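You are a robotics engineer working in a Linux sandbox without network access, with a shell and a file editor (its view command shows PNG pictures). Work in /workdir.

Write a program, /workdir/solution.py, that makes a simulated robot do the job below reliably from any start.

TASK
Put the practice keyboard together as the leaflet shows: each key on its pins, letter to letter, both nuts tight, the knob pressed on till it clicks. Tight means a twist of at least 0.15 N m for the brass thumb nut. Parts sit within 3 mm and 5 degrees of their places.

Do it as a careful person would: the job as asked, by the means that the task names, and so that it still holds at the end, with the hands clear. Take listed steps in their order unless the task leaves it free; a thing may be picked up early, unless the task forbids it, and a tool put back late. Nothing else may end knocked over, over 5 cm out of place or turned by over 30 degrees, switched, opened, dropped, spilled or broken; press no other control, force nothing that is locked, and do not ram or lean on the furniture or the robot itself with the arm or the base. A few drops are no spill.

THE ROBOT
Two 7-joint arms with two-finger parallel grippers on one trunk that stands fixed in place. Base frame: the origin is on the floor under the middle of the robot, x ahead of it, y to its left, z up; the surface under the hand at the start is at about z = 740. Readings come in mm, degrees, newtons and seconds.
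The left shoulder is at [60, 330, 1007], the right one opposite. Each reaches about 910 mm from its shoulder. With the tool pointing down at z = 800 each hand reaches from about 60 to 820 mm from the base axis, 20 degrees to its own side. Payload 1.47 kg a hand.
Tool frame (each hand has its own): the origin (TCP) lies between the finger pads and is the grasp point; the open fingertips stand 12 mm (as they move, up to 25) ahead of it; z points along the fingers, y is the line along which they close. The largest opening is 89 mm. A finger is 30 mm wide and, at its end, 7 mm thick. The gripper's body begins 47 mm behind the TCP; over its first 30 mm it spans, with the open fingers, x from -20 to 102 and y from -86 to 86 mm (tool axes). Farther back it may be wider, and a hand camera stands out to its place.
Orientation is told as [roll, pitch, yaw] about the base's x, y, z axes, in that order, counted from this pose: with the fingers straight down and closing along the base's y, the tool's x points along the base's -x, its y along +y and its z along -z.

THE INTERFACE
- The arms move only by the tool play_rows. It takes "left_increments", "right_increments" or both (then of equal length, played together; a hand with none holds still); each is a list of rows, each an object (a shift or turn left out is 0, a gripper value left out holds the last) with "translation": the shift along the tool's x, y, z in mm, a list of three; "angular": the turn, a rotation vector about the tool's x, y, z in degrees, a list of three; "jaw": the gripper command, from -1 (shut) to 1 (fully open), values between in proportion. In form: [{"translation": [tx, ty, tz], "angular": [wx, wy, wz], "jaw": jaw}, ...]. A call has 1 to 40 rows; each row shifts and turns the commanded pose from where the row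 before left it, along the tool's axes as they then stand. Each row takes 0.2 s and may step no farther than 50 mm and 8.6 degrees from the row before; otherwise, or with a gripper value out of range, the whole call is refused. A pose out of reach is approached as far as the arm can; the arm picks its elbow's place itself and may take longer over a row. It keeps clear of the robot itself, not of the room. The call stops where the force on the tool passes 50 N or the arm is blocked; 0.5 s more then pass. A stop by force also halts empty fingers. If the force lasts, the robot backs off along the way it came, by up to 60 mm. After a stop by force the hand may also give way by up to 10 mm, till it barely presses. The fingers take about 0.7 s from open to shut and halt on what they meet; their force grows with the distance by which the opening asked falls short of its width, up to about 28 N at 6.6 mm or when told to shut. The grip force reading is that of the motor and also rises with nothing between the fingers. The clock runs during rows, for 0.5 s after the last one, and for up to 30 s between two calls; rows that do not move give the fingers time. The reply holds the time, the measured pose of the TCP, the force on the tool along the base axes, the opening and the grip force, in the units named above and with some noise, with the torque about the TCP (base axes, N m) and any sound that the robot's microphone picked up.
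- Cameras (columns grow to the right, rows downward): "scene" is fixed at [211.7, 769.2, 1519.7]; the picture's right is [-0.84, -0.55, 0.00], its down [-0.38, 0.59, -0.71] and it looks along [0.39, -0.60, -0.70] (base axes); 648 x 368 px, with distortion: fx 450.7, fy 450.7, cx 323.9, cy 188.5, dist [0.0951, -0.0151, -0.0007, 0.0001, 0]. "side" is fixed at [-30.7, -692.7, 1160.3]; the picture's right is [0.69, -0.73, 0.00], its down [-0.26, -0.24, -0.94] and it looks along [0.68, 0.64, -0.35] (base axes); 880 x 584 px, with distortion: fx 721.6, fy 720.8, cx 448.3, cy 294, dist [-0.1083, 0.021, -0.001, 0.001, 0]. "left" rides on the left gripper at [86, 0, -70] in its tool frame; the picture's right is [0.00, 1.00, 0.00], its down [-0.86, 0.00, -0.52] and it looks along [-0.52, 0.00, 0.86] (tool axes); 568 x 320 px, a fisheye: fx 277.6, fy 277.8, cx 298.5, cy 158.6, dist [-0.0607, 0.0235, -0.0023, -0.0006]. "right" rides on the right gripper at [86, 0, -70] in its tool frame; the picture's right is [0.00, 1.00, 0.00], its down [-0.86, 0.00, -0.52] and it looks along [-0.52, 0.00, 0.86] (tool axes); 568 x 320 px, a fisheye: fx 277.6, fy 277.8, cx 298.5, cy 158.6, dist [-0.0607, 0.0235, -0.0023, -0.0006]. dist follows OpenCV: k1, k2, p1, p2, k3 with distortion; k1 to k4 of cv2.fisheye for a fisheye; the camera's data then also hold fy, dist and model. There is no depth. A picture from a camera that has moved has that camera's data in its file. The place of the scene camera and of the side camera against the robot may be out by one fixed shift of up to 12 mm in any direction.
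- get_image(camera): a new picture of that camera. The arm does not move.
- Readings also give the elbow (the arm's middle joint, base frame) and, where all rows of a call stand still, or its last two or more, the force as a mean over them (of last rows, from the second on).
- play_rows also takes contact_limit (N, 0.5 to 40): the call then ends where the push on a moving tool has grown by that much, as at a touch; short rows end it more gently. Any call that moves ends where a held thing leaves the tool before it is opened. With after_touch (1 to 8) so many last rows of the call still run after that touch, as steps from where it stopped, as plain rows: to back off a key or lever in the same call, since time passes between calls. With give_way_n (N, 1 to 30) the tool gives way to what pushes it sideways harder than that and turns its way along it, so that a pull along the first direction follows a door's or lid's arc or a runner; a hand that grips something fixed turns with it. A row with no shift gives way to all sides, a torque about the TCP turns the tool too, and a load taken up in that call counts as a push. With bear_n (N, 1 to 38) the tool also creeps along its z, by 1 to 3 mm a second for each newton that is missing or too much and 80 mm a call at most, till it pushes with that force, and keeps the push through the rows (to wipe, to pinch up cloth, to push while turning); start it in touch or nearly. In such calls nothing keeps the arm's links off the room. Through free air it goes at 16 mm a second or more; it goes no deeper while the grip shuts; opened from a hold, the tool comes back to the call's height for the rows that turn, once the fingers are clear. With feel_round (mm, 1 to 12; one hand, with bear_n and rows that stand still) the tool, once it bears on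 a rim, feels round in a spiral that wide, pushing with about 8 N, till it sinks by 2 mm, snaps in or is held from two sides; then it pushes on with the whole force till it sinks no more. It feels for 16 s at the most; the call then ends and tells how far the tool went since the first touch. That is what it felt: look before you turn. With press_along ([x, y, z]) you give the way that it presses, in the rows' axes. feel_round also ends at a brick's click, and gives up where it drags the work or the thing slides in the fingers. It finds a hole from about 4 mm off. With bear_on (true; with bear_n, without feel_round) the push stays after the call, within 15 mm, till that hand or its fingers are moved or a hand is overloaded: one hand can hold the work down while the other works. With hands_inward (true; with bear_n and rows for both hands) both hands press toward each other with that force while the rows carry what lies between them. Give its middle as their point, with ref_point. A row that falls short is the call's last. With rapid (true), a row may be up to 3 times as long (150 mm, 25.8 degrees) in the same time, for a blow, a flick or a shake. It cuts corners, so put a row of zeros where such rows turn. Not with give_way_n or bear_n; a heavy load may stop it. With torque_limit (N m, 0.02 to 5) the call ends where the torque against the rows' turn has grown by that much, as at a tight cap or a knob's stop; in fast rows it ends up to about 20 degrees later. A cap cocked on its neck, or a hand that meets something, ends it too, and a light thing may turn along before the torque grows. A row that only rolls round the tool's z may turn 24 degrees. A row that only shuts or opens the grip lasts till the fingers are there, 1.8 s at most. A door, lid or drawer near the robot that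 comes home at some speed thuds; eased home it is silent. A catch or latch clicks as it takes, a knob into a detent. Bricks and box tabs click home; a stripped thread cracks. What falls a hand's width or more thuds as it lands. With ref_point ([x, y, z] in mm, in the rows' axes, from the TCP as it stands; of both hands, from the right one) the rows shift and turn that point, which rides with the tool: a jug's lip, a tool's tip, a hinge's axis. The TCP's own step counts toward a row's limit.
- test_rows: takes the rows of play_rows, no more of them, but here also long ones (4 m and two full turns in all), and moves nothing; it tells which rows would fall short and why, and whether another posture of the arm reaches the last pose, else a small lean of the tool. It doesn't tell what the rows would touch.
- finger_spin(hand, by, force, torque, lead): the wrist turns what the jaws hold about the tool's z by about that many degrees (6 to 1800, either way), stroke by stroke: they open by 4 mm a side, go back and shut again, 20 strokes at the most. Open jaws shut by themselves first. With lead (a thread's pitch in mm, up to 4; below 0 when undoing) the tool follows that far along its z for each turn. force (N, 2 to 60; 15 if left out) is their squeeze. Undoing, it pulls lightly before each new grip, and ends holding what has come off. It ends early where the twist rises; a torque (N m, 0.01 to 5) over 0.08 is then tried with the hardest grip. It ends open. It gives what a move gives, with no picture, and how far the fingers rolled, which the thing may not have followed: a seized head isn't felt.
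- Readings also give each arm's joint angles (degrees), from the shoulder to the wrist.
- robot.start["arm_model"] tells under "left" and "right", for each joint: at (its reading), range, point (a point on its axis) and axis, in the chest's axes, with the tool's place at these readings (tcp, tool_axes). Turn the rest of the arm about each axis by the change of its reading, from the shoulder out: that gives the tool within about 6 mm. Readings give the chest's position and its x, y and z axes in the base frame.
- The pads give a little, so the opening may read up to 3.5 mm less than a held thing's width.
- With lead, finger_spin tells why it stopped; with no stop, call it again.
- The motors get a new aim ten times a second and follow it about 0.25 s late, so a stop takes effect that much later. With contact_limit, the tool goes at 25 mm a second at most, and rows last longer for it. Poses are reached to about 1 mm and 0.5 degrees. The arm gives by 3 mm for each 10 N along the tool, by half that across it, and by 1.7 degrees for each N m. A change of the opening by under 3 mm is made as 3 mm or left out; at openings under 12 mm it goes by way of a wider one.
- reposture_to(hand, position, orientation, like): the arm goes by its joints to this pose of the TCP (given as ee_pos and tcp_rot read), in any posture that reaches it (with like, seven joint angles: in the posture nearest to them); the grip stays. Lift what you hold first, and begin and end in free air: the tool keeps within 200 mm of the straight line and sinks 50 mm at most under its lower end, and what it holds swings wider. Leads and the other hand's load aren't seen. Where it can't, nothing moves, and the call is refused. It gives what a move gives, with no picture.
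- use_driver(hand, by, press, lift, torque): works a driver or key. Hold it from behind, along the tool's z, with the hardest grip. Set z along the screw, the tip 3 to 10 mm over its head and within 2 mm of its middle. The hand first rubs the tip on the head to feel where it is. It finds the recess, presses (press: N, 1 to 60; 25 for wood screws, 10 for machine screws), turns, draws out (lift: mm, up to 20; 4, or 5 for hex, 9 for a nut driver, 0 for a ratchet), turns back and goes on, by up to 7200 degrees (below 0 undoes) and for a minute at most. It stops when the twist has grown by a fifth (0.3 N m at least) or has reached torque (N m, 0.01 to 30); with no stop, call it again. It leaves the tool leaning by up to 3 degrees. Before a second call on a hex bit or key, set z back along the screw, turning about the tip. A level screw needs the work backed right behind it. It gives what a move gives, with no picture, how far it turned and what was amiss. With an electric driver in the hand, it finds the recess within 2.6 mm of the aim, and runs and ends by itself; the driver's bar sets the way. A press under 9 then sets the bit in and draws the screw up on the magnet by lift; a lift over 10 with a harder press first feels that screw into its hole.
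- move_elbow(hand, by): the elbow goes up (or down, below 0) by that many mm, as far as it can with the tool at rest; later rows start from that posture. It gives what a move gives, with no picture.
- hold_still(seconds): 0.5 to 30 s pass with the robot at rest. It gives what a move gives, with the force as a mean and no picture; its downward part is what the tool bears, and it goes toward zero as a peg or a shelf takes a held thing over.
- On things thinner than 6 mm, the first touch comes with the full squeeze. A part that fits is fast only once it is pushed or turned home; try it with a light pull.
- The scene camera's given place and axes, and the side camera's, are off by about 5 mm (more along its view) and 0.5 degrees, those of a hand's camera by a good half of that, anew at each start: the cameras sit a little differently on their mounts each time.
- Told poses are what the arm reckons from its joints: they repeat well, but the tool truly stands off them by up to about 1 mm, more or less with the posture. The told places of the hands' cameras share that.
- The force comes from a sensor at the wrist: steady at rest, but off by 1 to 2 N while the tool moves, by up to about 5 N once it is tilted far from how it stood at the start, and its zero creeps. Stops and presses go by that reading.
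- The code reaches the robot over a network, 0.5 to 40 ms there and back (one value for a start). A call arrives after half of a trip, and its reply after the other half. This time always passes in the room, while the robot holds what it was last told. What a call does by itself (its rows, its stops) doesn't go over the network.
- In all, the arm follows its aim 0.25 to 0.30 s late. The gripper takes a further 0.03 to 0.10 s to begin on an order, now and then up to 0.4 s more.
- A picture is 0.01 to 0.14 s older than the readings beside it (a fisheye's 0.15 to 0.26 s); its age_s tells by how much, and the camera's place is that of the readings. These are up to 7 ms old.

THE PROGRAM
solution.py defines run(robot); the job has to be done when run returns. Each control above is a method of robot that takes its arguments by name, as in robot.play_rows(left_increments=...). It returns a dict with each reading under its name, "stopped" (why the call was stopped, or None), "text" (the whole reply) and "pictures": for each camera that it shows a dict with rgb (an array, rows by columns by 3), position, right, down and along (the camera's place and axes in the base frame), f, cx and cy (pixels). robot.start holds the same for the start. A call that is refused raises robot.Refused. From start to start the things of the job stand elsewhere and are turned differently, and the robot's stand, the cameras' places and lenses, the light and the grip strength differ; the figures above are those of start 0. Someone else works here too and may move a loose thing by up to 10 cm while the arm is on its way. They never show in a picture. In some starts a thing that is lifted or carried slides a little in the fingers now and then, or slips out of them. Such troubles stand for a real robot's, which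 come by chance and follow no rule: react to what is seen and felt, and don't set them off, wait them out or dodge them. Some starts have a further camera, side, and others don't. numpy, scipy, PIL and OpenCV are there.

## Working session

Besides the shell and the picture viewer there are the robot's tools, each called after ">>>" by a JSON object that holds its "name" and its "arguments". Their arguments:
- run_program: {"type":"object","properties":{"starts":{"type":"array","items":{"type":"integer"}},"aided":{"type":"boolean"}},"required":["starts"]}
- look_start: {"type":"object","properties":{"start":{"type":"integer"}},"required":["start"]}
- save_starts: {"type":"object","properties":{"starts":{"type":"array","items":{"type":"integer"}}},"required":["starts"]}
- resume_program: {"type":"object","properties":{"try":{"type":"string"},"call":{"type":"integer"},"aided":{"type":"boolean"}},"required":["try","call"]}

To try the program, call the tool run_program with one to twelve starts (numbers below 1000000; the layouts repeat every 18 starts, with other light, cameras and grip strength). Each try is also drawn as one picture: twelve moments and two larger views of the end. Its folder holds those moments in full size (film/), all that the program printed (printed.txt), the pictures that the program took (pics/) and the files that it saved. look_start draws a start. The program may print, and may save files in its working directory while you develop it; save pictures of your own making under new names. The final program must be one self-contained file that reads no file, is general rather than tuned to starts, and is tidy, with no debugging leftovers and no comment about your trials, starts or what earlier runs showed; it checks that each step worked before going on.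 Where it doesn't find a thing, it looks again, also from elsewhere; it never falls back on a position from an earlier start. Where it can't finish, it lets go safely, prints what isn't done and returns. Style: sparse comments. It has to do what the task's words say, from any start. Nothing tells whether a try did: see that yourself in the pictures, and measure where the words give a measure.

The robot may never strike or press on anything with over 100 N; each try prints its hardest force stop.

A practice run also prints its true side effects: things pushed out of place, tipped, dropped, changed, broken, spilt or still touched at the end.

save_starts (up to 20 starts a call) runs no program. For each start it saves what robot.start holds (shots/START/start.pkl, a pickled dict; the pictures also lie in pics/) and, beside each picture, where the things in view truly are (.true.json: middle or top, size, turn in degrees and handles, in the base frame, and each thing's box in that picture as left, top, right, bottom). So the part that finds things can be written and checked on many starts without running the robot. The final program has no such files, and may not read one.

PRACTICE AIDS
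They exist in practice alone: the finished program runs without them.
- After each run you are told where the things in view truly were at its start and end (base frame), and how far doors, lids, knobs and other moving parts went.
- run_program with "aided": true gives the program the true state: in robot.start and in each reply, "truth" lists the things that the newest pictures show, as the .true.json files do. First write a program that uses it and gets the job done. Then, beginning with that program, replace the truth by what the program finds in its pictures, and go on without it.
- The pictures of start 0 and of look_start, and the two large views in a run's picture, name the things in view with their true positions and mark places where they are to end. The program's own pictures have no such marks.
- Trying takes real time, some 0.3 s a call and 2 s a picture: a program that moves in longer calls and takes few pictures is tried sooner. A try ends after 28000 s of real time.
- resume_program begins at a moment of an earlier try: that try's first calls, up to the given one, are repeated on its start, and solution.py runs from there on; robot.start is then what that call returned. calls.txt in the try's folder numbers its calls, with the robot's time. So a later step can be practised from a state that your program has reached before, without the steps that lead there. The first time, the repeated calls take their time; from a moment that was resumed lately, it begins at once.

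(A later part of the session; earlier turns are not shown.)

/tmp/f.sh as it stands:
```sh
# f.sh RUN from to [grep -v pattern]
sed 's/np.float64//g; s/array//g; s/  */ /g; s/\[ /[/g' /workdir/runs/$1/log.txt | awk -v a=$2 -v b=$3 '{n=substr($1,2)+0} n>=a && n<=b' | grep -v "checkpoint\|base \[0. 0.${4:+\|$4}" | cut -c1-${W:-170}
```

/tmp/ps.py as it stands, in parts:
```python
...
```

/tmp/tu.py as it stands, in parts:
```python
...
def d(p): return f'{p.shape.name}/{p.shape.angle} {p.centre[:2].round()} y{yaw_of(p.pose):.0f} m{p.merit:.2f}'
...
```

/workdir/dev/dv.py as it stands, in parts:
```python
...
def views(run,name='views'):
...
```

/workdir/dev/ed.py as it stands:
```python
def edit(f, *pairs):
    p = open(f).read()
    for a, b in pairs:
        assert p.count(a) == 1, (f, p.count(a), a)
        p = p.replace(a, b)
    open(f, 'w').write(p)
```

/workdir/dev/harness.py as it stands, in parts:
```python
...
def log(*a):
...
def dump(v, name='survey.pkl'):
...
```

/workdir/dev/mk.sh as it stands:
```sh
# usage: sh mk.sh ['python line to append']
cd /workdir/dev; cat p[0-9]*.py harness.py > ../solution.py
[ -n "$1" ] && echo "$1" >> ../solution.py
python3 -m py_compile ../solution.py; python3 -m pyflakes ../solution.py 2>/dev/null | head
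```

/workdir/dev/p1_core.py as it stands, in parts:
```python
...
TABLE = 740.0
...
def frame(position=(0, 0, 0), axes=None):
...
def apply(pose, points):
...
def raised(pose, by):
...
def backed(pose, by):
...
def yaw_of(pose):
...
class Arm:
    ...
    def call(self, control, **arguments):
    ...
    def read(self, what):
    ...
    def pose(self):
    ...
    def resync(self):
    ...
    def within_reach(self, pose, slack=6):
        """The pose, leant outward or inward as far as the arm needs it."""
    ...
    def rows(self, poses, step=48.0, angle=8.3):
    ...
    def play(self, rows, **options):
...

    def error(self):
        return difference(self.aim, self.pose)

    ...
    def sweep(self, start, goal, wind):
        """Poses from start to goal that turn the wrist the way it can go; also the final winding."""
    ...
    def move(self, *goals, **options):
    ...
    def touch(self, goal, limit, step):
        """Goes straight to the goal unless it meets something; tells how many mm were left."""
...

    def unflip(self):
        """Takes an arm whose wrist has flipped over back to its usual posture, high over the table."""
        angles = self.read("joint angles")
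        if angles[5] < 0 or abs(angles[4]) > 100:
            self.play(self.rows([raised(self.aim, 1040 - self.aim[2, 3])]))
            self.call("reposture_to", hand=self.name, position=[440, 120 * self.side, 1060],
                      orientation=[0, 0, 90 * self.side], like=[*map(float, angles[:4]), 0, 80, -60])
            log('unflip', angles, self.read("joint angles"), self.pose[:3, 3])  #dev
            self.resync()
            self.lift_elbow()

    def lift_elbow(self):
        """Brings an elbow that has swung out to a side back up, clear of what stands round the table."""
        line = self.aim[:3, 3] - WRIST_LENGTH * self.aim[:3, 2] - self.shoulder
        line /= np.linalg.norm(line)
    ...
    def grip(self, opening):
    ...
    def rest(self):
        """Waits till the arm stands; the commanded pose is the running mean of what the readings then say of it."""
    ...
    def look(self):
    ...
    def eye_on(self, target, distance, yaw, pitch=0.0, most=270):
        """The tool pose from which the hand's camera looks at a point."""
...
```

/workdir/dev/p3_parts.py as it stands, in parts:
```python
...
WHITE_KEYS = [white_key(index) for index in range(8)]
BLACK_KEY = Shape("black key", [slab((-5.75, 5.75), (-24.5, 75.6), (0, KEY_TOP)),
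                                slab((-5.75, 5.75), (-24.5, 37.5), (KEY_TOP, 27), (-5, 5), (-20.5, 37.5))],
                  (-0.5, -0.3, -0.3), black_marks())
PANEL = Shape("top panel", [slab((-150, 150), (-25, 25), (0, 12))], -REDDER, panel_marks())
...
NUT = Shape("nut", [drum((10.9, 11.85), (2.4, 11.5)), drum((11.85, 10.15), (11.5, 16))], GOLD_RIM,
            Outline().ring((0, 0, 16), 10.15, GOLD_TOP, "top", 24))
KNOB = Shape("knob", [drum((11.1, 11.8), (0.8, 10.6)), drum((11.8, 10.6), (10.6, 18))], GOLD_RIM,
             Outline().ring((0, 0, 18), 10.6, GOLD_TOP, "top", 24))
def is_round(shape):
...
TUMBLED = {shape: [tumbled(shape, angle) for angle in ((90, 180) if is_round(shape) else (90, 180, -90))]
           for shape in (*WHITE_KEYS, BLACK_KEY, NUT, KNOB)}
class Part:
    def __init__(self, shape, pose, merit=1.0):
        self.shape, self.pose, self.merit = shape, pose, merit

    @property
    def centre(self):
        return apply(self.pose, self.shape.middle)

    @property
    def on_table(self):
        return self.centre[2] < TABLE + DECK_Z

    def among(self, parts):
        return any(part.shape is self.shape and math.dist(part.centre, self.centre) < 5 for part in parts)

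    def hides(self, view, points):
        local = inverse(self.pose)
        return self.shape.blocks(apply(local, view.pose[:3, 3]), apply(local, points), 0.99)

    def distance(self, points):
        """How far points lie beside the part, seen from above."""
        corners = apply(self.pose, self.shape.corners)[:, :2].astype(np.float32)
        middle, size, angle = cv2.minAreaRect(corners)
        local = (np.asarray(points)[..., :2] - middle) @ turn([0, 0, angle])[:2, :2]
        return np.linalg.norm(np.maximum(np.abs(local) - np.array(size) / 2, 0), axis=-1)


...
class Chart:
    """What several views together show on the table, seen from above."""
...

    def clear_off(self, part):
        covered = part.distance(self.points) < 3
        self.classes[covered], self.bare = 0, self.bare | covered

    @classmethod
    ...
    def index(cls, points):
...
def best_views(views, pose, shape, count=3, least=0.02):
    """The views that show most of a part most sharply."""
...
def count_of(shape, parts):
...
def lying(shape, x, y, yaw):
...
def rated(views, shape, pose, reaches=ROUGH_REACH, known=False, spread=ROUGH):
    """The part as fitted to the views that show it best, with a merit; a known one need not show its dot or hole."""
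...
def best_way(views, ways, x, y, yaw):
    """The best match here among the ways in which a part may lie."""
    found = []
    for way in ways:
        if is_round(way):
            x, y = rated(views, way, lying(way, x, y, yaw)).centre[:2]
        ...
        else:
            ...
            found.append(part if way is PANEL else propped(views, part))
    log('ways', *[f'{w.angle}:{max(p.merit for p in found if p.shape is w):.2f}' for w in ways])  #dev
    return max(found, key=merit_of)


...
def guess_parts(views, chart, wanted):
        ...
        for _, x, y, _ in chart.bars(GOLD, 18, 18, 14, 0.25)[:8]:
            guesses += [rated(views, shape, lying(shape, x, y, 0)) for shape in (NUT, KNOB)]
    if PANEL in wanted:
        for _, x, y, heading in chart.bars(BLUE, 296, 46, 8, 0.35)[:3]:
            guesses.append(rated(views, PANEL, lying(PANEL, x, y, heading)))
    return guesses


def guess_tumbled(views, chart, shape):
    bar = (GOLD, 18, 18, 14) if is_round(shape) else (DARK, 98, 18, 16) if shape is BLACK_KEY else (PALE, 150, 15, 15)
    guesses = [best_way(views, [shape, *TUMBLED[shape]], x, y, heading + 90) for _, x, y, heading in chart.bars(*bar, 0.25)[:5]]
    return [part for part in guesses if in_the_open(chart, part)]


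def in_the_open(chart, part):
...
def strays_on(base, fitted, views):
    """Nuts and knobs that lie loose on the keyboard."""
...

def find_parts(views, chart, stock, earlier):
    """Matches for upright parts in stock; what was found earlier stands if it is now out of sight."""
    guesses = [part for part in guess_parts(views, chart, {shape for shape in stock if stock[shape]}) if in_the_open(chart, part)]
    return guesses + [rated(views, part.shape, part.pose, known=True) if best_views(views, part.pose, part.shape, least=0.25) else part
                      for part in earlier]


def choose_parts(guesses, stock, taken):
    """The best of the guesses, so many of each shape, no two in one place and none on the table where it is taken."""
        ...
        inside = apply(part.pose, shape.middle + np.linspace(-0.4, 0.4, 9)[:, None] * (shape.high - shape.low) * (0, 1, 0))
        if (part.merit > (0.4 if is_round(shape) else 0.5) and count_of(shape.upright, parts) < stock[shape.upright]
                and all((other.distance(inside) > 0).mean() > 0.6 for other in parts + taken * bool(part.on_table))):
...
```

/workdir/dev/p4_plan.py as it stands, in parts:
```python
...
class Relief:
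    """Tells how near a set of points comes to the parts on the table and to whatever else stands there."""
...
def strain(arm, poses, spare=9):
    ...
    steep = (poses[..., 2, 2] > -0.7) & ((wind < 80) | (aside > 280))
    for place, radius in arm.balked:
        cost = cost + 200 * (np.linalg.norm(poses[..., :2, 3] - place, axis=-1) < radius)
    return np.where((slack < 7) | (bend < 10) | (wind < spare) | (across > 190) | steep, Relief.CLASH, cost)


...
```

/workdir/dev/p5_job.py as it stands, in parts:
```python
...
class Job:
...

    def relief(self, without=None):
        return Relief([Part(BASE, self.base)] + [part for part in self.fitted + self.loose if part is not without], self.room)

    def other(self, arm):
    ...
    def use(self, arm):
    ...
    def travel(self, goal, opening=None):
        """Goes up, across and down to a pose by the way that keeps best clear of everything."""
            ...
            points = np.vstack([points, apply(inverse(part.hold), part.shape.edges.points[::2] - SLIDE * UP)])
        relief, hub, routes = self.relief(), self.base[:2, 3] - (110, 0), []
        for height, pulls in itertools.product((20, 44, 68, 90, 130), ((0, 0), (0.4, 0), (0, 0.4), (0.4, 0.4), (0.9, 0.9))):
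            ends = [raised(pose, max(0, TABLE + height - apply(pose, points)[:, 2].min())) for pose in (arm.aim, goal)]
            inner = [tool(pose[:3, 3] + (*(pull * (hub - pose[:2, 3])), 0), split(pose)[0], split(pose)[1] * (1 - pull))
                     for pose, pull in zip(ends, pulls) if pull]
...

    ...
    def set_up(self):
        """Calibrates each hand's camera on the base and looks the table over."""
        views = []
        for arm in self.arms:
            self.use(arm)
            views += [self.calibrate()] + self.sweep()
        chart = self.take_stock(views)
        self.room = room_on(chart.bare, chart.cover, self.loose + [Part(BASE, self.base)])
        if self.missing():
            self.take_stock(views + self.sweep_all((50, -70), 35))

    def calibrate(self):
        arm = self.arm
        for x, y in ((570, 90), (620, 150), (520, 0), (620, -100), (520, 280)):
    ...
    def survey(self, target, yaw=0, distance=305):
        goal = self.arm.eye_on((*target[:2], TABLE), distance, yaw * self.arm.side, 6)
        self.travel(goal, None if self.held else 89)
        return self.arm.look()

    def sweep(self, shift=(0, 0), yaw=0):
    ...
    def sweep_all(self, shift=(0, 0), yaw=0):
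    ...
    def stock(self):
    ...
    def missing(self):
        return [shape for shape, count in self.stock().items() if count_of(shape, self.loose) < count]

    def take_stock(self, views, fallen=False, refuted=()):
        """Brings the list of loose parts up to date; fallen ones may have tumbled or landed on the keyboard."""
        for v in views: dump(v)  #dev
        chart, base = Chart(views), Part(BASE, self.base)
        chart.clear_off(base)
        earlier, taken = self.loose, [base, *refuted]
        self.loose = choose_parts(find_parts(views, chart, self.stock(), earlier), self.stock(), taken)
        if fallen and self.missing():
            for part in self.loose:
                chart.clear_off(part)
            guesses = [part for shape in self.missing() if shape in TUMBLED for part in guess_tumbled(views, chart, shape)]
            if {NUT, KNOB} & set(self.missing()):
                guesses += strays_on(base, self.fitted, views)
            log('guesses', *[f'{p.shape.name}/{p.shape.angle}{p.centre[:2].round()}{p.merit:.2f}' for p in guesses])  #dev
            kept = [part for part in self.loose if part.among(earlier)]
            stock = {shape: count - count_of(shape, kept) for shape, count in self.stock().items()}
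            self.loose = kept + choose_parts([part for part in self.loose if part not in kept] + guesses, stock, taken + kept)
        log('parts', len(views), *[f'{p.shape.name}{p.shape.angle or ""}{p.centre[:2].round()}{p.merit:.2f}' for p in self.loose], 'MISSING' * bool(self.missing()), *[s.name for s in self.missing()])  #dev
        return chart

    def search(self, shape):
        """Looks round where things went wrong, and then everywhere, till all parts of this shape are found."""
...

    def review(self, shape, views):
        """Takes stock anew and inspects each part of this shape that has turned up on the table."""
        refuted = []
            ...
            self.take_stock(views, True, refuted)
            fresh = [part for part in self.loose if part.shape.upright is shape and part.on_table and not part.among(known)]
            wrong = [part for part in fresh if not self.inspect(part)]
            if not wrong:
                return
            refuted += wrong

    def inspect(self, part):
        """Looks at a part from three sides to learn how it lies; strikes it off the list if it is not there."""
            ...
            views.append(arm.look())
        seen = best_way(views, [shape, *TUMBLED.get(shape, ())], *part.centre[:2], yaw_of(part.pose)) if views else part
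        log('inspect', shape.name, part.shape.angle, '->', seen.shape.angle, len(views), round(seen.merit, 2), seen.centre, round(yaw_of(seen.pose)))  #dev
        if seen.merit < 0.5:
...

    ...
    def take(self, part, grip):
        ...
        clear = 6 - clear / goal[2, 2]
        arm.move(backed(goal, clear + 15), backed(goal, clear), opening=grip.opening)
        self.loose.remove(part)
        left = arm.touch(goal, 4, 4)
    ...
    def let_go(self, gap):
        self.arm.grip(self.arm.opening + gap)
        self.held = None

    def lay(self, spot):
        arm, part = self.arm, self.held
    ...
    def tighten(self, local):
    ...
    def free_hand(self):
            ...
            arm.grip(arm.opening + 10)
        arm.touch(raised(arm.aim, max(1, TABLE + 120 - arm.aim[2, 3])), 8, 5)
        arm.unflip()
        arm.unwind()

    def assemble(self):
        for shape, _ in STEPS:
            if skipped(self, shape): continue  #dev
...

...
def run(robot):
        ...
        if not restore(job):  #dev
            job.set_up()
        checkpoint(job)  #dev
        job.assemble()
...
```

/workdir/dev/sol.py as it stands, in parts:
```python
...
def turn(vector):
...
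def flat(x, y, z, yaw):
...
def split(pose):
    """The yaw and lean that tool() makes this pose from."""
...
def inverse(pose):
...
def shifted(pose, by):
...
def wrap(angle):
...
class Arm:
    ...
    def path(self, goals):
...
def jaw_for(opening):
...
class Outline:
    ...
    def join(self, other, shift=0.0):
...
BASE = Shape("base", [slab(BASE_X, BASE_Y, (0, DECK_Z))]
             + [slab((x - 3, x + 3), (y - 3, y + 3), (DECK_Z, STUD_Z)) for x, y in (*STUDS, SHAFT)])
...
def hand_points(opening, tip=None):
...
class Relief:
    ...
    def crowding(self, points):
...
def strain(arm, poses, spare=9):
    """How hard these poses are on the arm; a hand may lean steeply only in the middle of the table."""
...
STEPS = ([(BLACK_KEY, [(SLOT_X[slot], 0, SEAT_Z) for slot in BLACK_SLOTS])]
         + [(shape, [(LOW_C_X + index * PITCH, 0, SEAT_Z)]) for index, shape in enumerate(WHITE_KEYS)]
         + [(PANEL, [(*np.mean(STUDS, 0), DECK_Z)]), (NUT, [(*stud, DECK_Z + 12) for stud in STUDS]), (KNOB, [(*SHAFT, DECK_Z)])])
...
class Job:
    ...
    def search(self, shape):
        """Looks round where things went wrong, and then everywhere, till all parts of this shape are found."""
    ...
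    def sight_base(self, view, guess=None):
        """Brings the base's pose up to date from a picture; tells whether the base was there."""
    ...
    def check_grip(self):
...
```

```bash
cat > /tmp/s.py <<'E'
import sys,re,glob
for pat in sys.argv[1:]:
  for f in sorted(glob.glob(f'/workdir/runs/{pat}/mycalls.txt')):
    st={}; out=[]; mx={}
    for l in open(f):
        m=re.search(r"'(left|right)",l)
        t=re.sub(r'\{.*?\}','',l); g=re.findall(r'\[[^\]]*\]',t)
        if not m or len(g)<6: continue
        try: j=eval(g[4]); assert len(j)==7
        except: continue
        h=m.group(1)[0]; o=abs(j[0])>120 or abs(j[2])>120
        if o!=st.get(h,False): out.append(f"{h}{'+' if o else '-'}{l.split()[0]}")
        st[h]=o; mx[h]=max(mx.get(h,0),abs(j[0]),abs(j[2]))
    print(f.split('/')[3],mx,' '.join(out)[:150])
E
python3 /tmp/s.py '017*' '021*'
```

```text
017_start54 {'r': 84.3, 'l': 100.9} 
017_start55 {'r': 82.3, 'l': 172.9} l+2 l-11 l+241 l-315 l+317 l-431 l+435
017_start56 {'r': 174.5, 'l': 172.7} r+135 l+255 l-320 l+324 l-326 r-431 r+435
017_start57 {'r': 72.7, 'l': 62.7} 
017_start58 {'r': 87.6, 'l': 65.6} 
017_start59 {'r': 96.8, 'l': 174.9} l+14 l-134 l+143 l-211
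017_start60 {'r': 100.1, 'l': 67.2} 
017_start61 {'r': 86.5, 'l': 91.9} 
017_start62 {'r': 83.2, 'l': 69.7} 
017_start63 {'r': 85.3, 'l': 77.4} 
017_start64 {'r': 171.1, 'l': 169.1} r+1 r-30 r+213 l+235 l-306 r-462 r+466
017_start68 {'r': 60.3, 'l': 59.0} 
021_start100 {'r': 157.1, 'l': 170.6} r+1 r-36 r+39 r-71 r+72 r-93 l+241 l-304 l+479 l-497 l+500
021_start101 {'r': 174.8, 'l': 170.1} l+2 l-11 r+409 l+423 l-444 l+447
021_start102 {'r': 57.4, 'l': 175.7} l+148 l-254 l+261 l-425 l+426
021_start103 {'r': 68.4, 'l': 167.4} l+2 l-12
021_start104 {'r': 65.6, 'l': 174.6} l+2 l-110 l+118 l-185 l+424
021_start105 {'r': 71.8, 'l': 173.2} l+464 l-483 l+486
021_start106 {'r': 82.1, 'l': 107.0} 
021_start107 {'r': 86.1, 'l': 66.6} 
021_start108 {'r': 75.9, 'l': 173.9} l+438
021_start109 {'r': 83.6, 'l': 174.5} l+247 l-315 l+317 l-437 l+441 l-477 l+480
021_start110 {'r': 62.6, 'l': 171.1} l+2 l-149 l+321 l-348 l+349 l-352 l+354 l-355 l+356 l-435 l+436 l-517 l+518 l-576 l+577
021_start111 {'r': 83.4, 'l': 174.5} l+316 l-509 l+512
```

```bash
cd /workdir; cat > /tmp/sl2.py <<'E'
import re,glob,numpy as np
n=0
for f in sorted(glob.glob('/workdir/runs/0*/log.txt')):
    r=f.split('/')[3]
    if r[:3] in('018','019','020') or int(r[:3])<9: continue
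    name=None; base=None; at=None; n+=1
    for l in open(f):
        m=re.match(r'\[(\d+) (\d+)\] take (.*?) [-\d]',l)
        if m: name=m.group(3)
        if '] gripped' in l: at=l.split(']')[0]
        if '] cal ' in l: base=re.findall(r'\[([^\]]*)\]',l)[2].split()[:2]
        if 'TROUBLE' in l and ('left the tool' in l or 'slipped' in l):
            p=np.array(re.findall(r'\[([^\]]*)\]',l)[-1].split(),float); b=np.array(base or (0,0),float)
            print(r,name,at,l.split(']')[0],(p-[*b,740]).round())
print(n)
E
python3 /tmp/sl2.py
```

```text
013_start11 black key (np.float64(0.97), array([ [56 85 [57 86 [-115. -317.   51.]
013_start12 top panel (np.float64(0.99), array([ [457 687 [459 690 [141.  28. 114.]
013_start15 nut (np.float64(0.87), array([-0.44,  [474 728 [483 737 [  65. -135.   96.]
013_start15 nut (np.float64(0.87), array([-0.44,  [474 728 [485 741 [  72. -139.  129.]
014_start43 top panel (np.float64(0.99), array([ [380 618 [381 619 [160.  18.  41.]
014_start49 B (np.float64(0.96), array([ [310 483 [312 485 [-176.  -72.  105.]
014_start49 high C (np.float64(0.98), array([ [365 552 [367 554 [ 68. 196. 122.]
014_start50 E (np.float64(0.96), array([ [224 333 [226 337 [-86.   1. 107.]
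014_start53 black key (np.float64(0.81), array([ [125 203 [127 205 [  46. -176.  136.]
014_start53 nut (np.float64(0.88), array([ [415 664 [416 665 [  23. -234.   41.]
015_start53 top panel (np.float64(0.97), array([ [68 101 [70 103 [-260.   74.  119.]
016_start41 nut [96 157 [98 160 [ -58. -230.   82.]
017_start54 low C [172 268 [174 270 [ -3. 387. 118.]
017_start62 black key [182 307 [184 309 [-198.   34.   51.]
017_start63 B [325 475 [327 477 [168. 404. 128.]
017_start68 black key [117 176 [119 179 [-117.  307.  132.]
021_start102 D [222 384 [224 387 [-148.  -91.  107.]
021_start102 E [295 546 [297 549 [-93. 308. 129.]
021_start103 D [194 313 [196 316 [ 191. -329.  123.]
021_start110 F [270 439 [272 442 [  44. -221.   79.]
62
```

```bash
cd /workdir/dev; python3 - <<'E'
from ed import edit
edit('p1_core.py',
('''    def unflip(self):
        """Takes an arm whose wrist has flipped over back to its usual posture, high over the table."""
        angles = self.read("joint angles")
        if angles[5] < 0 or abs(angles[4]) > 100:
            self.play(self.rows([raised(self.aim, 1040 - self.aim[2, 3])]))
            self.call("reposture_to", hand=self.name, position=[440, 120 * self.side, 1060],
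                      orientation=[0, 0, 90 * self.side], like=[*map(float, angles[:4]), 0, 80, -60])
            log('unflip', angles, self.read("joint angles"), self.pose[:3, 3])  #dev
            self.resync()
            self.lift_elbow()
''','''    def unflip(self):
        """Takes an arm whose shoulder or wrist has flipped over back to its usual posture, high over the table."""
        angles = self.read("joint angles")
        if angles[5] < 0 or max(abs(angles[[0, 2, 4]])) > 120:
            position = [460.0, 200.0 * self.side, 1040.0]
            up = self.within_reach(raised(self.aim, max(0, 960 - self.aim[2, 3])))
            self.play(self.rows([up, frame(position, self.aim[:3, :3])])[:40])
            self.call("reposture_to", hand=self.name, position=position, orientation=[0, 0, 90 * self.side],
                      like=[0, 0, 0, 105, 0, 75, -70 * self.side])
            log('unflip', angles, self.read("joint angles"), self.pose[:3, 3])  #dev
            self.balked = []
            self.resync()
            self.lift_elbow()
'''),
('''    def error(self):''','''    def shuns(self, poses):
        return sum(np.linalg.norm(poses[..., :2, 3] - place, axis=-1) < radius for place, radius in self.balked)

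    def error(self):'''))
edit('p4_plan.py',
('''    for place, radius in arm.balked:
        cost = cost + 200 * (np.linalg.norm(poses[..., :2, 3] - place, axis=-1) < radius)
    return np.where((slack < 7) | (bend < 10) | (wind < spare) | (across > 190) | steep, Relief.CLASH, cost)
''','''    return np.where((slack < 7) | (bend < 10) | (wind < spare) | (across > 190) | steep, Relief.CLASH, cost + 200 * arm.shuns(poses))
'''))
E
cd /workdir; grep -h "right_incr" runs/021_start107/mycalls.txt | sed 's/{[^}]*}//' | awk '{print}' | python3 -c "
import sys,re
for l in sys.stdin:
    g=re.findall(r'\[[^\]]*\]',l); r=eval(g[1]); p=eval(g[0])
    if abs(r[2]+90)<8 and abs(p[0]-460)<90: print(g[0],g[1],g[4])
" | head -4;  grep -h "left_incr" runs/021_start107/mycalls.txt | sed 's/{[^}]*}//' | python3 -c "
import sys,re
for l in sys.stdin:
    g=re.findall(r'\[[^\]]*\]',l); r=eval(g[1]); p=eval(g[0])
    if abs(r[2]-90)<8 and abs(p[0]-460)<90: print(g[0],g[1],g[4])
" | head -4; ls runs/021_start102/ | grep state | tr '\n' ' '
```

```text
[502.6, 45.0, 881.0] [0.3, -0.1, -89.8] [86.1, 41.1, -59.2, 95.3, 37.9, 65.9, -73.2]
[503.9, -13.8, 875.8] [-0.1, 0.0, 90.0] [59.1, 24.5, -24.4, 102.6, 11.9, 55.3, -60.1]
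state_112.pkl state_134.pkl state_168.pkl state_201.pkl state_224.pkl state_245.pkl state_287.pkl state_297.pkl state_321.pkl state_336.pkl state_338.pkl state_361.pkl state_404.pkl state_424.pkl state_486.pkl state_506.pkl state_51.pkl state_539.pkl state_560.pkl state_586.pkl state_623.pkl state_643.pkl state_664.pkl state_685.pkl state_706.pkl state_72.pkl state_727.pkl state_748.pkl state_769.pkl state_790.pkl state_92.pkl 
```

```bash
cd /workdir/dev; python3 - <<'E'
from ed import edit
edit('p1_core.py',('like=[0, 0, 0, 105, 0, 75, -70 * self.side])','like=[0, 0, 0, 105, 0, 75, -70])'))
edit('p3_parts.py',
('''def find_parts(views, chart, stock, earlier):
    """Matches for upright parts in stock; what was found earlier stands if it is now out of sight."""
    guesses = [part for part in guess_parts(views, chart, {shape for shape in stock if stock[shape]}) if in_the_open(chart, part)]
    return guesses + [rated(views, part.shape, part.pose, known=True) if best_views(views, part.pose, part.shape, least=0.25) else part
                      for part in earlier]
''','''def still_there(views, part):
    """Brings a known part's pose up to date, if the views show its place well."""
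    if not best_views(views, part.pose, part.shape, least=0.25):
        return True
    seen = rated(views, part.shape, part.pose, known=True)
    if seen.merit > 0.6:
        part.pose = seen.pose
    return seen.merit > 0.35
'''),
('''            guesses.append(rated(views, PANEL, lying(PANEL, x, y, heading)))
    return guesses
''','''            guesses.append(rated(views, PANEL, lying(PANEL, x, y, heading)))
    return [part for part in guesses if in_the_open(chart, part)]
'''),
("    log('ways', *[f'{w.angle}:{max(p.merit for p in found if p.shape is w):.2f}' for w in ways])  #dev\n",
 "    log('ways', *[f'{w.name[:2]}{w.angle}:{max(p.merit for p in found if p.shape is w):.2f}' for w in ways])  #dev\n"),
('''def guess_tumbled(views, chart, shape):
''','''def ways_of(shape):
    return [shape, *TUMBLED.get(shape, ())]


def guess_tumbled(views, chart, shape):
'''),
('best_way(views, [shape, *TUMBLED[shape]], x','best_way(views, ways_of(shape), x'))
s=open('p5_job.py').read()
a=s.index('    def take_stock('); b=s.index('    def search(')
s=s[:a]+'''    def take_stock(self, views, fallen=False, refuted=()):
        """Brings the list of loose parts up to date; fallen ones may have tumbled or landed on the keyboard."""
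        for v in views: dump(v)  #dev
        chart, base = Chart(views), Part(BASE, self.base)
        kept = self.loose = [part for part in self.loose if still_there(views, part)]
        wanted, taken = self.missing(), [base, *kept, *refuted]
        chart.clear_off([base, *kept])
        guesses = guess_parts(views, chart, set(wanted))
        if fallen:
            sure = [part for part in choose_parts(guesses, wanted, taken) if part.merit > 0.75]
            chart.clear_off(sure)
            lacking = [shape for shape in wanted if wanted[shape] > count_of(shape, sure)]
            guesses += [part for shape in lacking if shape in TUMBLED for part in guess_tumbled(views, chart, shape)]
            if {NUT, KNOB} & set(lacking):
                guesses += strays_on(base, self.fitted, views)
            log('guesses', *[f'{p.shape.name}/{p.shape.angle}{p.centre[:2].round()}{p.merit:.2f}' for p in guesses if p.merit > .4])  #dev
        self.loose = kept + choose_parts(guesses, wanted, taken)
        log('parts', len(views), *[f'{p.shape.name}{p.shape.angle or ""}{p.centre[:2].round()}{p.merit:.2f}' for p in self.loose], 'MISSING' * bool(self.missing()), *[s.name for s in self.missing()])  #dev
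        return chart

'''+s[b:]
open('p5_job.py','w').write(s)
edit('p3_parts.py',
('''    def clear_off(self, part):
        covered = part.distance(self.points) < 3
        self.classes[covered], self.bare = 0, self.bare | covered
''','''    def clear_off(self, parts):
        for part in parts:
            covered = part.distance(self.points) < 3
            self.classes[covered], self.bare = 0, self.bare | covered
'''),
('count_of(shape.upright, parts) < stock[shape.upright]','count_of(shape.upright, parts) < stock.get(shape.upright, 0)'),
('''    def among(self, parts):
        return any(part.shape is self.shape and math.dist(part.centre, self.centre) < 5 for part in parts)

''',''))
edit('p5_job.py',
('''        return [shape for shape, count in self.stock().items() if count_of(shape, self.loose) < count]
''','''        lacks = {shape: count - count_of(shape, self.loose) for shape, count in self.stock().items()}
        return {shape: count for shape, count in lacks.items() if count > 0}
'''),
('''        if self.missing():
            self.take_stock(views + self.sweep_all((50, -70), 35))
''','''        if self.missing():
            views += self.sweep_all((50, -70), 35)
            self.loose = []
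            self.take_stock(views)
'''),
('''        views = []
        for arm in self.arms:
            self.use(arm)
            views += [self.calibrate()] + self.sweep()
''','''        views, self.loose = [], []
        for arm in self.arms:
            self.use(arm)
            views += [self.calibrate()] + self.sweep()
'''),
('''        goal = self.arm.eye_on((*target[:2], TABLE), distance, yaw * self.arm.side, 6)
        self.travel(goal, None if self.held else 89)
        return self.arm.look()
''','''        """Looks at a place on the table, or as near to it as the arm can safely go."""
        arm, relief = self.arm, self.relief()
        for pull in np.linspace(0, 0.6, 7):
            goal = arm.eye_on((*(target[:2] + pull * (self.hub - target[:2])), TABLE), distance, yaw * arm.side, 6)
            if relief.crowding(apply(goal, hand_points(89))) < 150 and not arm.shuns(goal):
                break
        try:
            self.travel(goal, None if self.held else 89)
        except Trouble:
            if self.held:
                raise
            log('survey cut short', arm.pose[:3, 3])  #dev
            self.free_hand()
        return arm.look()
'''),
('''    def relief(self, without=None):''','''    @property
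    def hub(self):
        return self.base[:2, 3] - (110, 0)

    def relief(self, without=None):'''),
('''relief, hub, routes = self.relief(), self.base[:2, 3] - (110, 0), []''','''relief, routes = self.relief(), []'''),
('''(*(pull * (hub - pose[:2, 3])), 0)''','''(*(pull * (self.hub - pose[:2, 3])), 0)'''),
('''            fresh = [part for part in self.loose if part.shape.upright is shape and part.on_table and not part.among(known)]
            wrong = [part for part in fresh if not self.inspect(part)]
            if not wrong:
                return
            refuted += wrong
''','''            fresh = [part for part in self.loose if part not in known and part.on_table
                     and (part.shape.upright is shape or is_round(shape) and is_round(part.shape) or part.merit < 0.75)]
            wrong = [part for part in fresh if part in self.loose and not self.inspect(part)]
            if not wrong:
                return
            refuted += wrong
'''),
('''        """Takes stock anew and inspects each part of this shape that has turned up on the table."""''',
 '''        """Takes stock anew and inspects what has turned up, if it is doubtful or may be of this shape."""'''),
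('''        seen = best_way(views, [shape, *TUMBLED.get(shape, ())], *part.centre[:2], yaw_of(part.pose)) if views else part
''','''        views = views or [self.survey(part.centre, yaw, 250) for yaw in (0, 70)]
        seen = best_way(views, ways_of(shape), *part.centre[:2], yaw_of(part.pose))
        if is_round(shape):
            rival = best_way(views, ways_of(KNOB if shape is NUT else NUT), *part.centre[:2], 0)
            if rival.merit > seen.merit + 0.15 and self.stock()[rival.shape.upright]:
                seen = rival
                self.loose = [other for other in self.loose if other is part or not is_round(other.shape)]
'''),
('''        arm.move(backed(goal, clear + 15), backed(goal, clear), opening=grip.opening)
''','''        arm.move(backed(goal, clear + 20), opening=grip.opening)
        arm.grip(grip.opening)
        arm.move(backed(goal, clear))
'''),
('''                self.held = None
                return self.tighten(local)
''','''                self.held, slide = None, arm.pose[2, 3] - goal[2, 3] - 5
                if slide > 2:
                    arm.grip(32)
                    arm.touch(raised(arm.aim, -slide), 3, 2)
                return self.tighten(local)
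'''),
('''        arm.touch(raised(arm.aim, max(1, TABLE + 120 - arm.aim[2, 3])), 8, 5)
        arm.unflip()
''','''        arm.touch(raised(arm.aim, max(1, TABLE + 120 - arm.aim[2, 3])), 8, 5)
        arm.rest()
        arm.resync()
        arm.unflip()
'''),
('''    def assemble(self):
''','''    def begin(self):
        for _ in range(2):
            try:
                return self.set_up()
            except Trouble:
                self.free_hand()
        self.set_up()

    def assemble(self):
'''),
('''            job.set_up()
''','''            job.begin()
'''))
E
cat t_find.py; grep -h "borne\|caught" /workdir/runs/021*/log.txt | awk '{printf "%s %.1f; ", $3,$4}'
```

```text
from dv import *
import time,pickle
BASES=pickle.load(open('/workdir/dev/bases.pkl','rb'))
def nm(n): return n.replace(' piano key','').replace('note ','').replace('brass thumb ','').replace(' key','').lower()
def survey(r):
    V=views(r)
    if r[:3]=='006': return [V[i] for i in (4,5,6,7,12,13,14,15)]
    if r[:3] in('007','008'): return [V[i] for i in (4,5,6,7,8,13,14,15,16)]
    return views(r,'survey')[:12]
def check(parts,start,verbose=False):
    T=truth(start); out=[]; used=set()
    for t in T:
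        c=[(np.linalg.norm(p.centre[:2]-t['centre'][:2]),i) for i,p in enumerate(parts) if nm(p.shape.name)==nm(t['name'])]
        if not c or min(c)[0]>10: out.append(f"MISS {t['name']} {t['centre']}"); continue
        d,i=min(c); used.add(i); p=parts[i]
        e=wrap(yaw_of(p.pose)-t['yaw'])
        if p.shape is NUT: e=0
        if p.shape is PANEL: e=wrap(2*e)/2
        if verbose or d>3 or abs(e)>2 or p.merit<.68: out.append(f"{p.shape.name} d{d:.1f} a{e:.1f} m{p.merit:.2f}")
    for i,p in enumerate(parts):
        if i not in used: out.append(f"{'' if p.shape is KNOB else 'EXTRA '}{p.shape.name} {p.centre[:2].round()} m{p.merit:.2f}")
    return out
if __name__=='__main__':
    ims=[]
    for r in sys.argv[1:]:
        V=survey(r); t=time.time(); ch=Chart(V); n=int(r.split('start')[1]); base=Part(BASE,flat(*BASES[n%18],740,-90)); ch.clear_off(base)
        STOCK={s:len(p) for s,p in STEPS}; parts=choose_parts(find_parts(V,ch,STOCK,[]),STOCK,[base]); print(r,round(time.time()-t,1),*check(parts,n),sep=' | ')
        print('   round',[f"{rated(V,NUT,p.pose).merit:.2f}/{rated(V,KNOB,p.pose).merit:.2f}" for p in parts if is_round(p.shape)],flush=True)
        c=ch.classes; im=c[...,0,None]*[255,255,255]+c[...,1,None]*[255,0,255]+c[...,2,None]*[255,200,0]+c[...,3,None]*[0,0,255]+ch.bare[...,None]*[70,50,30]
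        room=room_on(ch.bare,ch.cover,parts+[base]); im[np.abs(room)<3]=(0,255,0); im[np.abs(room-30)<1]=(0,120,0)
        ims.append(im[::-1,::-1])
    save(tile(ims,2),"/tmp/charts.png")
borne 5.3; caught 5.4; borne 5.2; caught 5.5; borne 4.7; caught 4.7; borne 5.4; caught 5.4; borne 6.1; caught 6.1; borne 5.1; caught 5.0; borne 5.8; caught 5.8; borne 5.4; caught 5.4; borne 5.4; caught 5.4; borne 5.1; caught 5.0; borne 6.1; caught 6.0; borne 5.2; caught 5.2; borne 4.7; caught 4.7; borne 4.4; caught 4.4; borne 5.4; caught 5.4; borne 5.3; caught 5.3; borne 5.3; caught 5.4; borne 5.3; caught 5.3; borne 5.5; caught 5.5; borne 5.3; caught 5.4; borne 9.7; caught 9.8; borne 5.2; caught 5.2; borne 5.6; caught 5.6; 
```

```bash
cd /workdir/dev; sed -i 's/ch.clear_off(base)/ch.clear_off([base])/; s/find_parts(V,ch,STOCK,\[\])/guess_parts(V,ch,set(STOCK))/' t_find.py; cat > /tmp/q.py <<'E'
import sys,re; sys.path.insert(0,'/tmp')
from tu import *
sol.log=lambda *a:0
for f in sorted(glob.glob('/workdir/runs/02[01]*/log.txt')):
    r=f.split('/')[3]; V=None
    for l in open(f):
        m=re.match(r'\[(\d+) \d+\] inspect (nut|knob) \d+ -> (\d+) 3 ([\d.]+) \[([^\]]*)\]',l)
        if not m: continue
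        V=V or views(r); c=int(m.group(1)); i=max(k for k,v in enumerate(V) if v.call<=c); W=V[i-2:i+1]; p=np.array(m.group(5).split(),float)
        a,b=[best_way(W,ways_of(s),*p[:2],0) for s in ((NUT,KNOB) if m.group(2)=='nut' else (KNOB,NUT))]
        print(f'{r[-7:]} {c} {m.group(2)} {a.shape.angle}:{a.merit:.2f} rival {b.shape.angle}:{b.merit:.2f}','!!'*int(b.merit>a.merit),end=' | ')
E
python3 /tmp/q.py; python3 t_find.py 021_start10{0,1,2,3,4,5} 2>&1 | cut -c1-200
```

```text
_start1 389 nut 180:0.88 rival 180:0.54  | _start1 420 nut 90:0.83 rival 0:0.47  | _start1 440 nut 0:0.63 rival 0:0.44  | _start1 475 nut 90:0.75 rival 90:0.42  | _start1 506 nut 0:0.62 rival 0:0.46  | _start1 534 nut 0:0.88 rival 0:0.51  | _start1 581 knob 90:0.78 rival 90:0.64  | _start1 612 knob 0:0.88 rival 0:0.66  | _start1 647 knob 180:0.86 rival 180:0.58  | _start1 670 knob 90:0.15 rival 90:0.15  | _start1 690 knob 90:0.72 rival 90:0.54  | _start1 710 knob 0:0.93 rival 0:0.63  | start11 634 nut 0:0.93 rival 0:0.52  | start11 671 nut 0:0.76 rival 0:0.51  | start11 680 nut 180:0.88 rival 180:0.52  | start11 701 nut 90:0.83 rival 0:0.43  | start11 722 nut 0:0.62 rival 0:0.45  | start11 770 knob 0:0.86 rival 0:0.64  | start11 815 knob 90:0.88 rival 90:0.60  | start11 839 knob 90:0.87 rival 90:0.61  | start11 863 knob 90:0.85 rival 90:0.63  | start11 887 knob 90:0.85 rival 90:0.60  | start11 911 knob 90:0.86 rival 90:0.61  | start11 935 knob 90:0.85 rival 90:0.62  | _start2 450 nut 0:0.88 rival 0:0.54  | _start2 485 nut 0:0.91 rival 0:0.56  | _start2 533 knob 0:0.90 rival 0:0.60  | _start2 567 knob 0:0.91 rival 0:0.56  | _start4 406 nut 180:0.91 rival 180:0.52  | _start4 427 nut 90:0.80 rival 90:0.46  | _start4 447 nut 0:0.71 rival 0:0.44  | _start4 481 nut 0:0.95 rival 0:0.50  | _start4 530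 knob 0:0.89 rival 0:0.61  | _start4 564 knob 180:0.87 rival 180:0.59  | _start4 595 knob 90:0.88 rival 90:0.57  | _start4 615 knob 90:0.90 rival 90:0.63  | _start4 635 knob 0:0.93 rival 0:0.66  | _start6 507 nut 90:0.71 rival 0:0.32  | _start6 539 nut 0:0.68 rival 0:0.44  | _start6 575 nut 180:0.87 rival 180:0.50  | _start6 596 nut 90:0.36 rival 90:0.35  | _start6 656 knob 0:0.88 rival 0:0.65  | _start6 691 knob 0:0.88 rival 90:0.60  | _start7 469 nut 180:0.84 rival 180:0.52  | _start7 492 nut 90:0.73 rival 0:0.50  | _start7 513 nut 0:0.84 rival 0:0.54  | _start7 565 nut 0:0.84 rival 0:0.60  | _start7 609 knob 90:0.79 rival 90:0.62  | _start7 632 knob 90:0.79 rival 90:0.57  | _start7 655 knob 90:0.77 rival 90:0.59  | _start7 678 knob 90:0.78 rival 90:0.60  | _start7 701 knob 90:0.81 rival 90:0.58  | _start7 724 knob 90:0.79 rival 90:0.62  | _start7 755 knob 0:0.92 rival 0:0.63  | _start7 788 knob 0:0.92 rival 0:0.64  | tart108 496 knob 0:0.88 rival 0:0.65  | 021_start100 | 8.1 | knob [540. 351.] m0.88
   round ['0.91/0.65', '0.80/0.92', '0.86/0.66']
021_start101 | 7.6 | knob [699. 405.] m0.90
   round ['0.95/0.65', '0.80/0.89', '0.88/0.69']
021_start102 | 7.2 | B d0.6 a-0.3 m0.62 | knob [729. 457.] m0.89
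   round ['0.83/0.89', '0.84/0.65', '0.79/0.56']
021_start103 | 7.8 | knob [820. 319.] m0.94
   round ['0.82/0.94', '0.87/0.63', '0.82/0.55']
021_start104 | 7.6 | knob [575. 606.] m0.96
   round ['0.83/0.96', '0.90/0.63', '0.90/0.66']
021_start105 | 9.4 | knob [839. 464.] m0.91
   round ['0.81/0.91', '0.81/0.65', '0.75/0.64']
```

```bash
cd /workdir/dev; python3 - <<'E'
from ed import edit
edit('p3_parts.py',
('''            guesses += [rated(views, shape, lying(shape, x, y, 0)) for shape in (NUT, KNOB)]
''','''            guesses += [rated(views, shape, lying(shape, x, y, 0)) for shape in (NUT, KNOB)]
            guesses[-1].merit += 0.05  # From afar the knob passes for a nut more readily than a nut for the knob.
'''))
E
sh mk.sh "RESUME=('021_start102',623)"; grep -n "" /workdir/runs/021_start102/calls.txt | sed -n '622,626p' | cut -c1-150
```

```text
622:622 1241.4 s hold_still
623:623 1241.4 s get_image
624:624 1242.6 s hold_still
625:625 1243.3 s play_rows
626:626 1244.7 s play_rows
```

>>> {"name": "resume_program", "arguments": {"try": "021_start102", "call": 623}}

```text
start 102: the program ran to its end; ended at 1575 s after 130 calls; force stops 0; side effects: none; picture: runs/022_start102/film.png
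truly, at the start (base frame, mm): low c piano key middle [540.0, 626.0, 748.0], turned -53.0 degrees; black piano key middle [409.0, 338.0, 753.0], turned -7.0 degrees; note d piano key middle [705.0, -148.0, 748.0], turned -57.0 degrees; black piano key middle [416.0, 12.0, 753.0], turned 117.0 degrees; note e piano key middle [574.0, 505.0, 748.0], turned -86.0 degrees; note f piano key middle [692.0, -15.0, 748.0], turned -97.0 degrees; black piano key middle [538.0, -152.0, 753.0], turned -151.0 degrees; note g piano key middle [575.0, 449.0, 748.0], turned -90.0 degrees; black piano key middle [642.0, 593.0, 753.0], turned 14.0 degrees; note a piano key middle [577.0, -65.0, 748.0], turned -93.0 degrees; black piano key middle [538.0, -253.0, 753.0], turned 68.0 degrees; note b piano key middle [850.0, 448.0, 748.0], turned -75.0 degrees; high c piano key middle [658.0, 387.0, 748.0], turned 93.0 degrees; top panel middle [767.0, 177.0, 746.0], turned -87.0 degrees; brass thumb nut middle [823.0, -214.0, 748.0], turned -84.0 degrees; brass thumb nut middle [415.0, -69.0, 748.0], turned 58.0 degrees
truly, at the end (base frame, mm): low c piano key middle [623.0, 248.0, 770.0], turned -91.0 degrees; black piano key middle [647.0, 142.0, 775.0], turned -91.0 degrees; note d piano key middle [623.0, 225.0, 770.0], turned -91.0 degrees; black piano key middle [646.0, 116.0, 775.0], turned -91.0 degrees; note e piano key middle [622.0, 202.0, 770.0], turned -91.0 degrees; note f piano key middle [622.0, 179.0, 770.0], turned -91.0 degrees; black piano key middle [647.0, 210.0, 775.0], turned -91.0 degrees; note g piano key middle [622.0, 155.0, 770.0], turned -91.0 degrees; black piano key middle [647.0, 169.0, 775.0], turned -91.0 degrees; note a piano key middle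 [621.0, 131.0, 770.0], turned -91.0 degrees; black piano key middle [648.0, 239.0, 775.0], turned -91.0 degrees; note b piano key middle [621.0, 107.0, 770.0], turned -91.0 degrees; high c piano key middle [621.0, 84.0, 770.0], turned -91.0 degrees; top panel middle [686.0, 190.0, 785.0], turned -91.0 degrees; brass thumb nut middle [684.0, 54.0, 799.0], turned 29.0 degrees; brass thumb nut middle [688.0, 326.0, 799.0], turned 91.0 degrees
The keyboard is together.
```

```bash
cd /workdir; W=250 sh /tmp/f.sh 022_start102 620 720 "view\|base\|held\|down" | head -40; grep -B3 -A2 reposture runs/022_start102/mycalls.txt | cut -c1-420; ls runs/022_start102/film | head -20
```

```text
[623 0] TROUBLE no nut was found [672.3 53.8 885.4]
[628 1251] unflip [-143.2 -47.7 158.3 63.2 16.7 72. -163.3] [8.9 -11.6 8.3 117. 1.7 74.2 -73.3] [460.3 199.6 1040.3]
[637 1264] ways nu0:0.37 nu90:0.99 nu180:0.33
[637 1264] guesses nut/90[727. 453.]0.99
[637 1264] parts 3 knob[729. 456.]0.90 MISSING nut
[656 1290] travel right 133 2 [817.05 -103.9 937.48]
[659 1295] travel right 126 2 [676.71 -132.29 937.48]
[668 1304] guesses nut/0[415. -70.]0.82 knob/0[415. -70.]0.58
[668 1304] parts 10 knob[730. 457.]0.90 nut[415. -70.]0.82 
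[677 1320] ways nu0:0.89 nu90:0.60 nu180:0.31
[677 1320] ways kn0:0.58 kn90:0.31 kn180:-0.06
[677 1320] inspect nut 0 -> 0 3 0.89 [414.41 -69.1 749.04] -1
[677 1320] plan nut 0 [414.41 -69.1 749.04] left 36 39.7
[679 1332] elbow 157 [104.1 -606. 1110.1] [-90. -405.1 1253.1] -92.8 -141.3 [0.41 0.57 0.1 -0. 0.1 0.1 ] None
[681 1342] elbow 153 [10. 55. 1109.9] [148.2 194.9 1257. ] 111.7 147.5 [-0.5 -0.44 -0.8 -0.1 -0.1 0.1 ] None
[683 1343] take nut 0 0.84 0.55 [0.18 0.64 -0.16 -0. -0. -0.36]
[688 1349] gripped 0.0 23.2 [0.06 0.24 -0.01 0.1 -0. -0.03]
[691 1355] elbow 23 [281.9 242.9 1186. ] [280. 291.8 1203.9] 132.1 142.1 [0.07 -0.27 0.1 -0.1 0. -0. ] None
[699 1363] borne 4.88802687625207 [1.8 1.2 2. -0.07 0.17 -0.02]
[701 1365] caught 4.88802687625207 [2.1 0.5 0.2 -0.03 0.13 -0.01]
[702 1425] spun [-1.39 -0.37 -3.5 -0.44 0.81 -139.58] 35.5 None [':', '1000.0', 'strokes:', '7']
[703 1484] spun [-0.52 0.5 0.4 -0.76 0.56 -59.88] 35.5 None [':', '980.0', 'strokes:', '6']
[704 1506] spun [-0.52 0.5 0.7 -1.5 0.24 -165.08] 35.5 the twist at the wrist rose to the torque asked for [':', '62.0', 'strokes:', '3']
[709 1513] seated nut [0.91 -0.59 -0.1 -0. 0. -0. ] 1.1 49 0.79 dot 0
[709 1513] plan knob 0 [729.7 457.2 748.89] left 6 39.6
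[712 1516] take knob 0 0.93 0.64 [-0.67 -0.23 -0.13 -0. 0. 0.6 ]
[717 1522] gripped 0.0 24.0 [0.05 0.18 -0.24 -0. 0. -0.21]
625 1243.4 play_rows {'left_increments': 1, 'contact_limit': 8} [672.0, 53.7, 886.2] [-0.1, 0.0, 0.2] [1.0, 0.5, -0.3] [-0.08, 0.14, 0.01] 79.5 0.0 [-143.2, -47.7, 158.3, 63.2, 16.7, 72.0, -163.2] [270.9, 196.0, 1168.0] 
626 1244.4 hold_still {'seconds': 0.5}  
627 1247.4 play_rows {'left_increments': 8} [460.9, 199.9, 1040.4] [-0.1, 0.0, 0.3] [0.8, 0.3, -0.5] [-0.05, 0.11, 0.0] 79.5 0.0 [-122.4, 14.0, 144.5, 116.6, -8.3, 75.0, -154.6] [70.0, 371.0, 1301.9] 
628 1251.0 reposture_to {'hand': 'left', 'position': [460.0, 200.0, 1040.0], 'orientation': [0, 0, 90], 'like': [0, 0, 0, 105, 0, 75, -70]} [460.3, 199.6, 1040.3] [-0.2, 0.1, 90.1] [0.5, 0.6, -0.1] [-0.1, 0.06, 0.0] 79.5 0.1 [8.9, -11.6, 8.3, 117.0, 1.7, 74.2, -73.3] [51.0, 324.2, 1304.0] 
629 1255.5 play_rows {'left_increments': 15} [702.5, 54.2, 935.8] [-2.6, -0.1, -0.3] [0.8, 0.4, -0.2] [-0.07, 0.1, 0.0] 88.5 0.1 [16.5, 56.0, 16.2, 39.1, -11.1, 84.8, -153.8] [316.1, 239.0, 1129.1] 
630 1256.5 hold_still {'seconds': 0.5}  
00_0s.png
01_39s.png
02_106s.png
03_154s.png
04_233s.png
05_331s.png
06_525s.png
07_728s.png
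08_898s.png
09_1050s.png
10_1365s.png
11_1575s.png
```

```bash
cd /workdir/dev; cp p[0-9]*.py bak3/; cat > x_base.py <<'E'

_rng = np.random.default_rng()
def drop_over_base(self):
    arm, part = self.arm, self.held
    for _ in range(200):
        if part.shape is PANEL:
            spot = self.base @ flat(_rng.uniform(-30, 30), _rng.uniform(-20, 110), 0, _rng.uniform(-12, 12))
            if abs(wrap(yaw_of(spot) - yaw_of(arm.aim @ inverse(part.hold)))) > 90: spot = spot @ flat(0, 0, 0, 180)
        else:
            k = 0.85 if is_round(part.shape) else 1.05
            spot = self.base @ flat(k * _rng.uniform(-150, 150), k * _rng.uniform(-95, 70), 0, _rng.normal(0, 55)) @ frame(-part.shape.middle * (1, 1, 0))
        goal = raised(spot, _rng.uniform(72, 95)) @ part.hold
        if strain(arm, goal) < 10 and all(math.dist(goal[:2, 3], p) > 90 for p in _PLACES): break
    _PLACES.append(goal[:2, 3])
    way = turn([0, 0, _rng.uniform(0, 360)])[:, 0] * 25
    self.travel(arm.within_reach(shifted(goal, -way)))
    self.check_grip()
    rows = arm.rows([arm.within_reach(shifted(goal, way))], 17); rows[0]['jaw'] = jaw_for(min(89, part.width + 20))
    arm.play(rows); arm.rest(); arm.resync()
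    log('DROP', part.shape.name, apply(inverse(self.base) @ spot, part.shape.middle), round(yaw_of(inverse(self.base) @ spot)))
_PLACES = []
def _assemble(self):
    stage = int(_rng.choice([0, 2, 4, 4, 6, 8, 9, 10, 11, 12, 13, 13, 13, 14])); log('STAGE', stage)
    order = [s for s, p in STEPS for _ in p]
    def tried(f, shape):
        for _ in range(3):
            try: return f(shape)
            except Trouble as t: log('TROUBLE', t); self.free_hand(); self.search(shape)
    for shape in order[:stage]: tried(self.fit, shape)
    left = order[stage:]
    drops = [BLACK_KEY, WHITE_KEYS[_rng.integers(8)], BLACK_KEY, NUT] if stage < 5 else [left[0], left[1], KNOB] if stage < 12 else [left[0], NUT, PANEL] if stage == 12 else [PANEL, NUT, KNOB] if stage == 13 else [NUT, KNOB, NUT]
    for n, shape in enumerate(drops):
        if not count_of(shape, self.loose): continue
        tried(self.pick, shape)
        if not self.held: continue
        drop_over_base(self); self.held = None
        self.arm.move(raised(self.arm.aim, 30))
        self.use(self.arms[int(_rng.integers(2))] if abs(self.base[1, 3]) < 100 else self.arms[0])
        V = []
        for y, yaw in ((-50, 0), (30, 0), (0, 75), (0, 150)):
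            self.travel(self.arm.eye_on(apply(self.base, (0, y, 30)), 260, yaw * self.arm.side, 8, most=345), 89); V.append(self.arm.look())
        self.sight_base(V[0])
        _pk.dump(dict(name=shape.name, views=[v.number for v in V], base=self.base, fitted=[(p.shape.name, p.place) for p in self.fitted],
                      loose=[(p.shape.name, p.pose) for p in self.loose], truth=self.arm.robot.get_image(camera=self.arm.name).get('truth')), open(f'drop_{n}.pkl', 'wb'))
Job.assemble = _assemble
E
sh mk.sh "$(cat x_base.py)"
```

```text
(no output)
```

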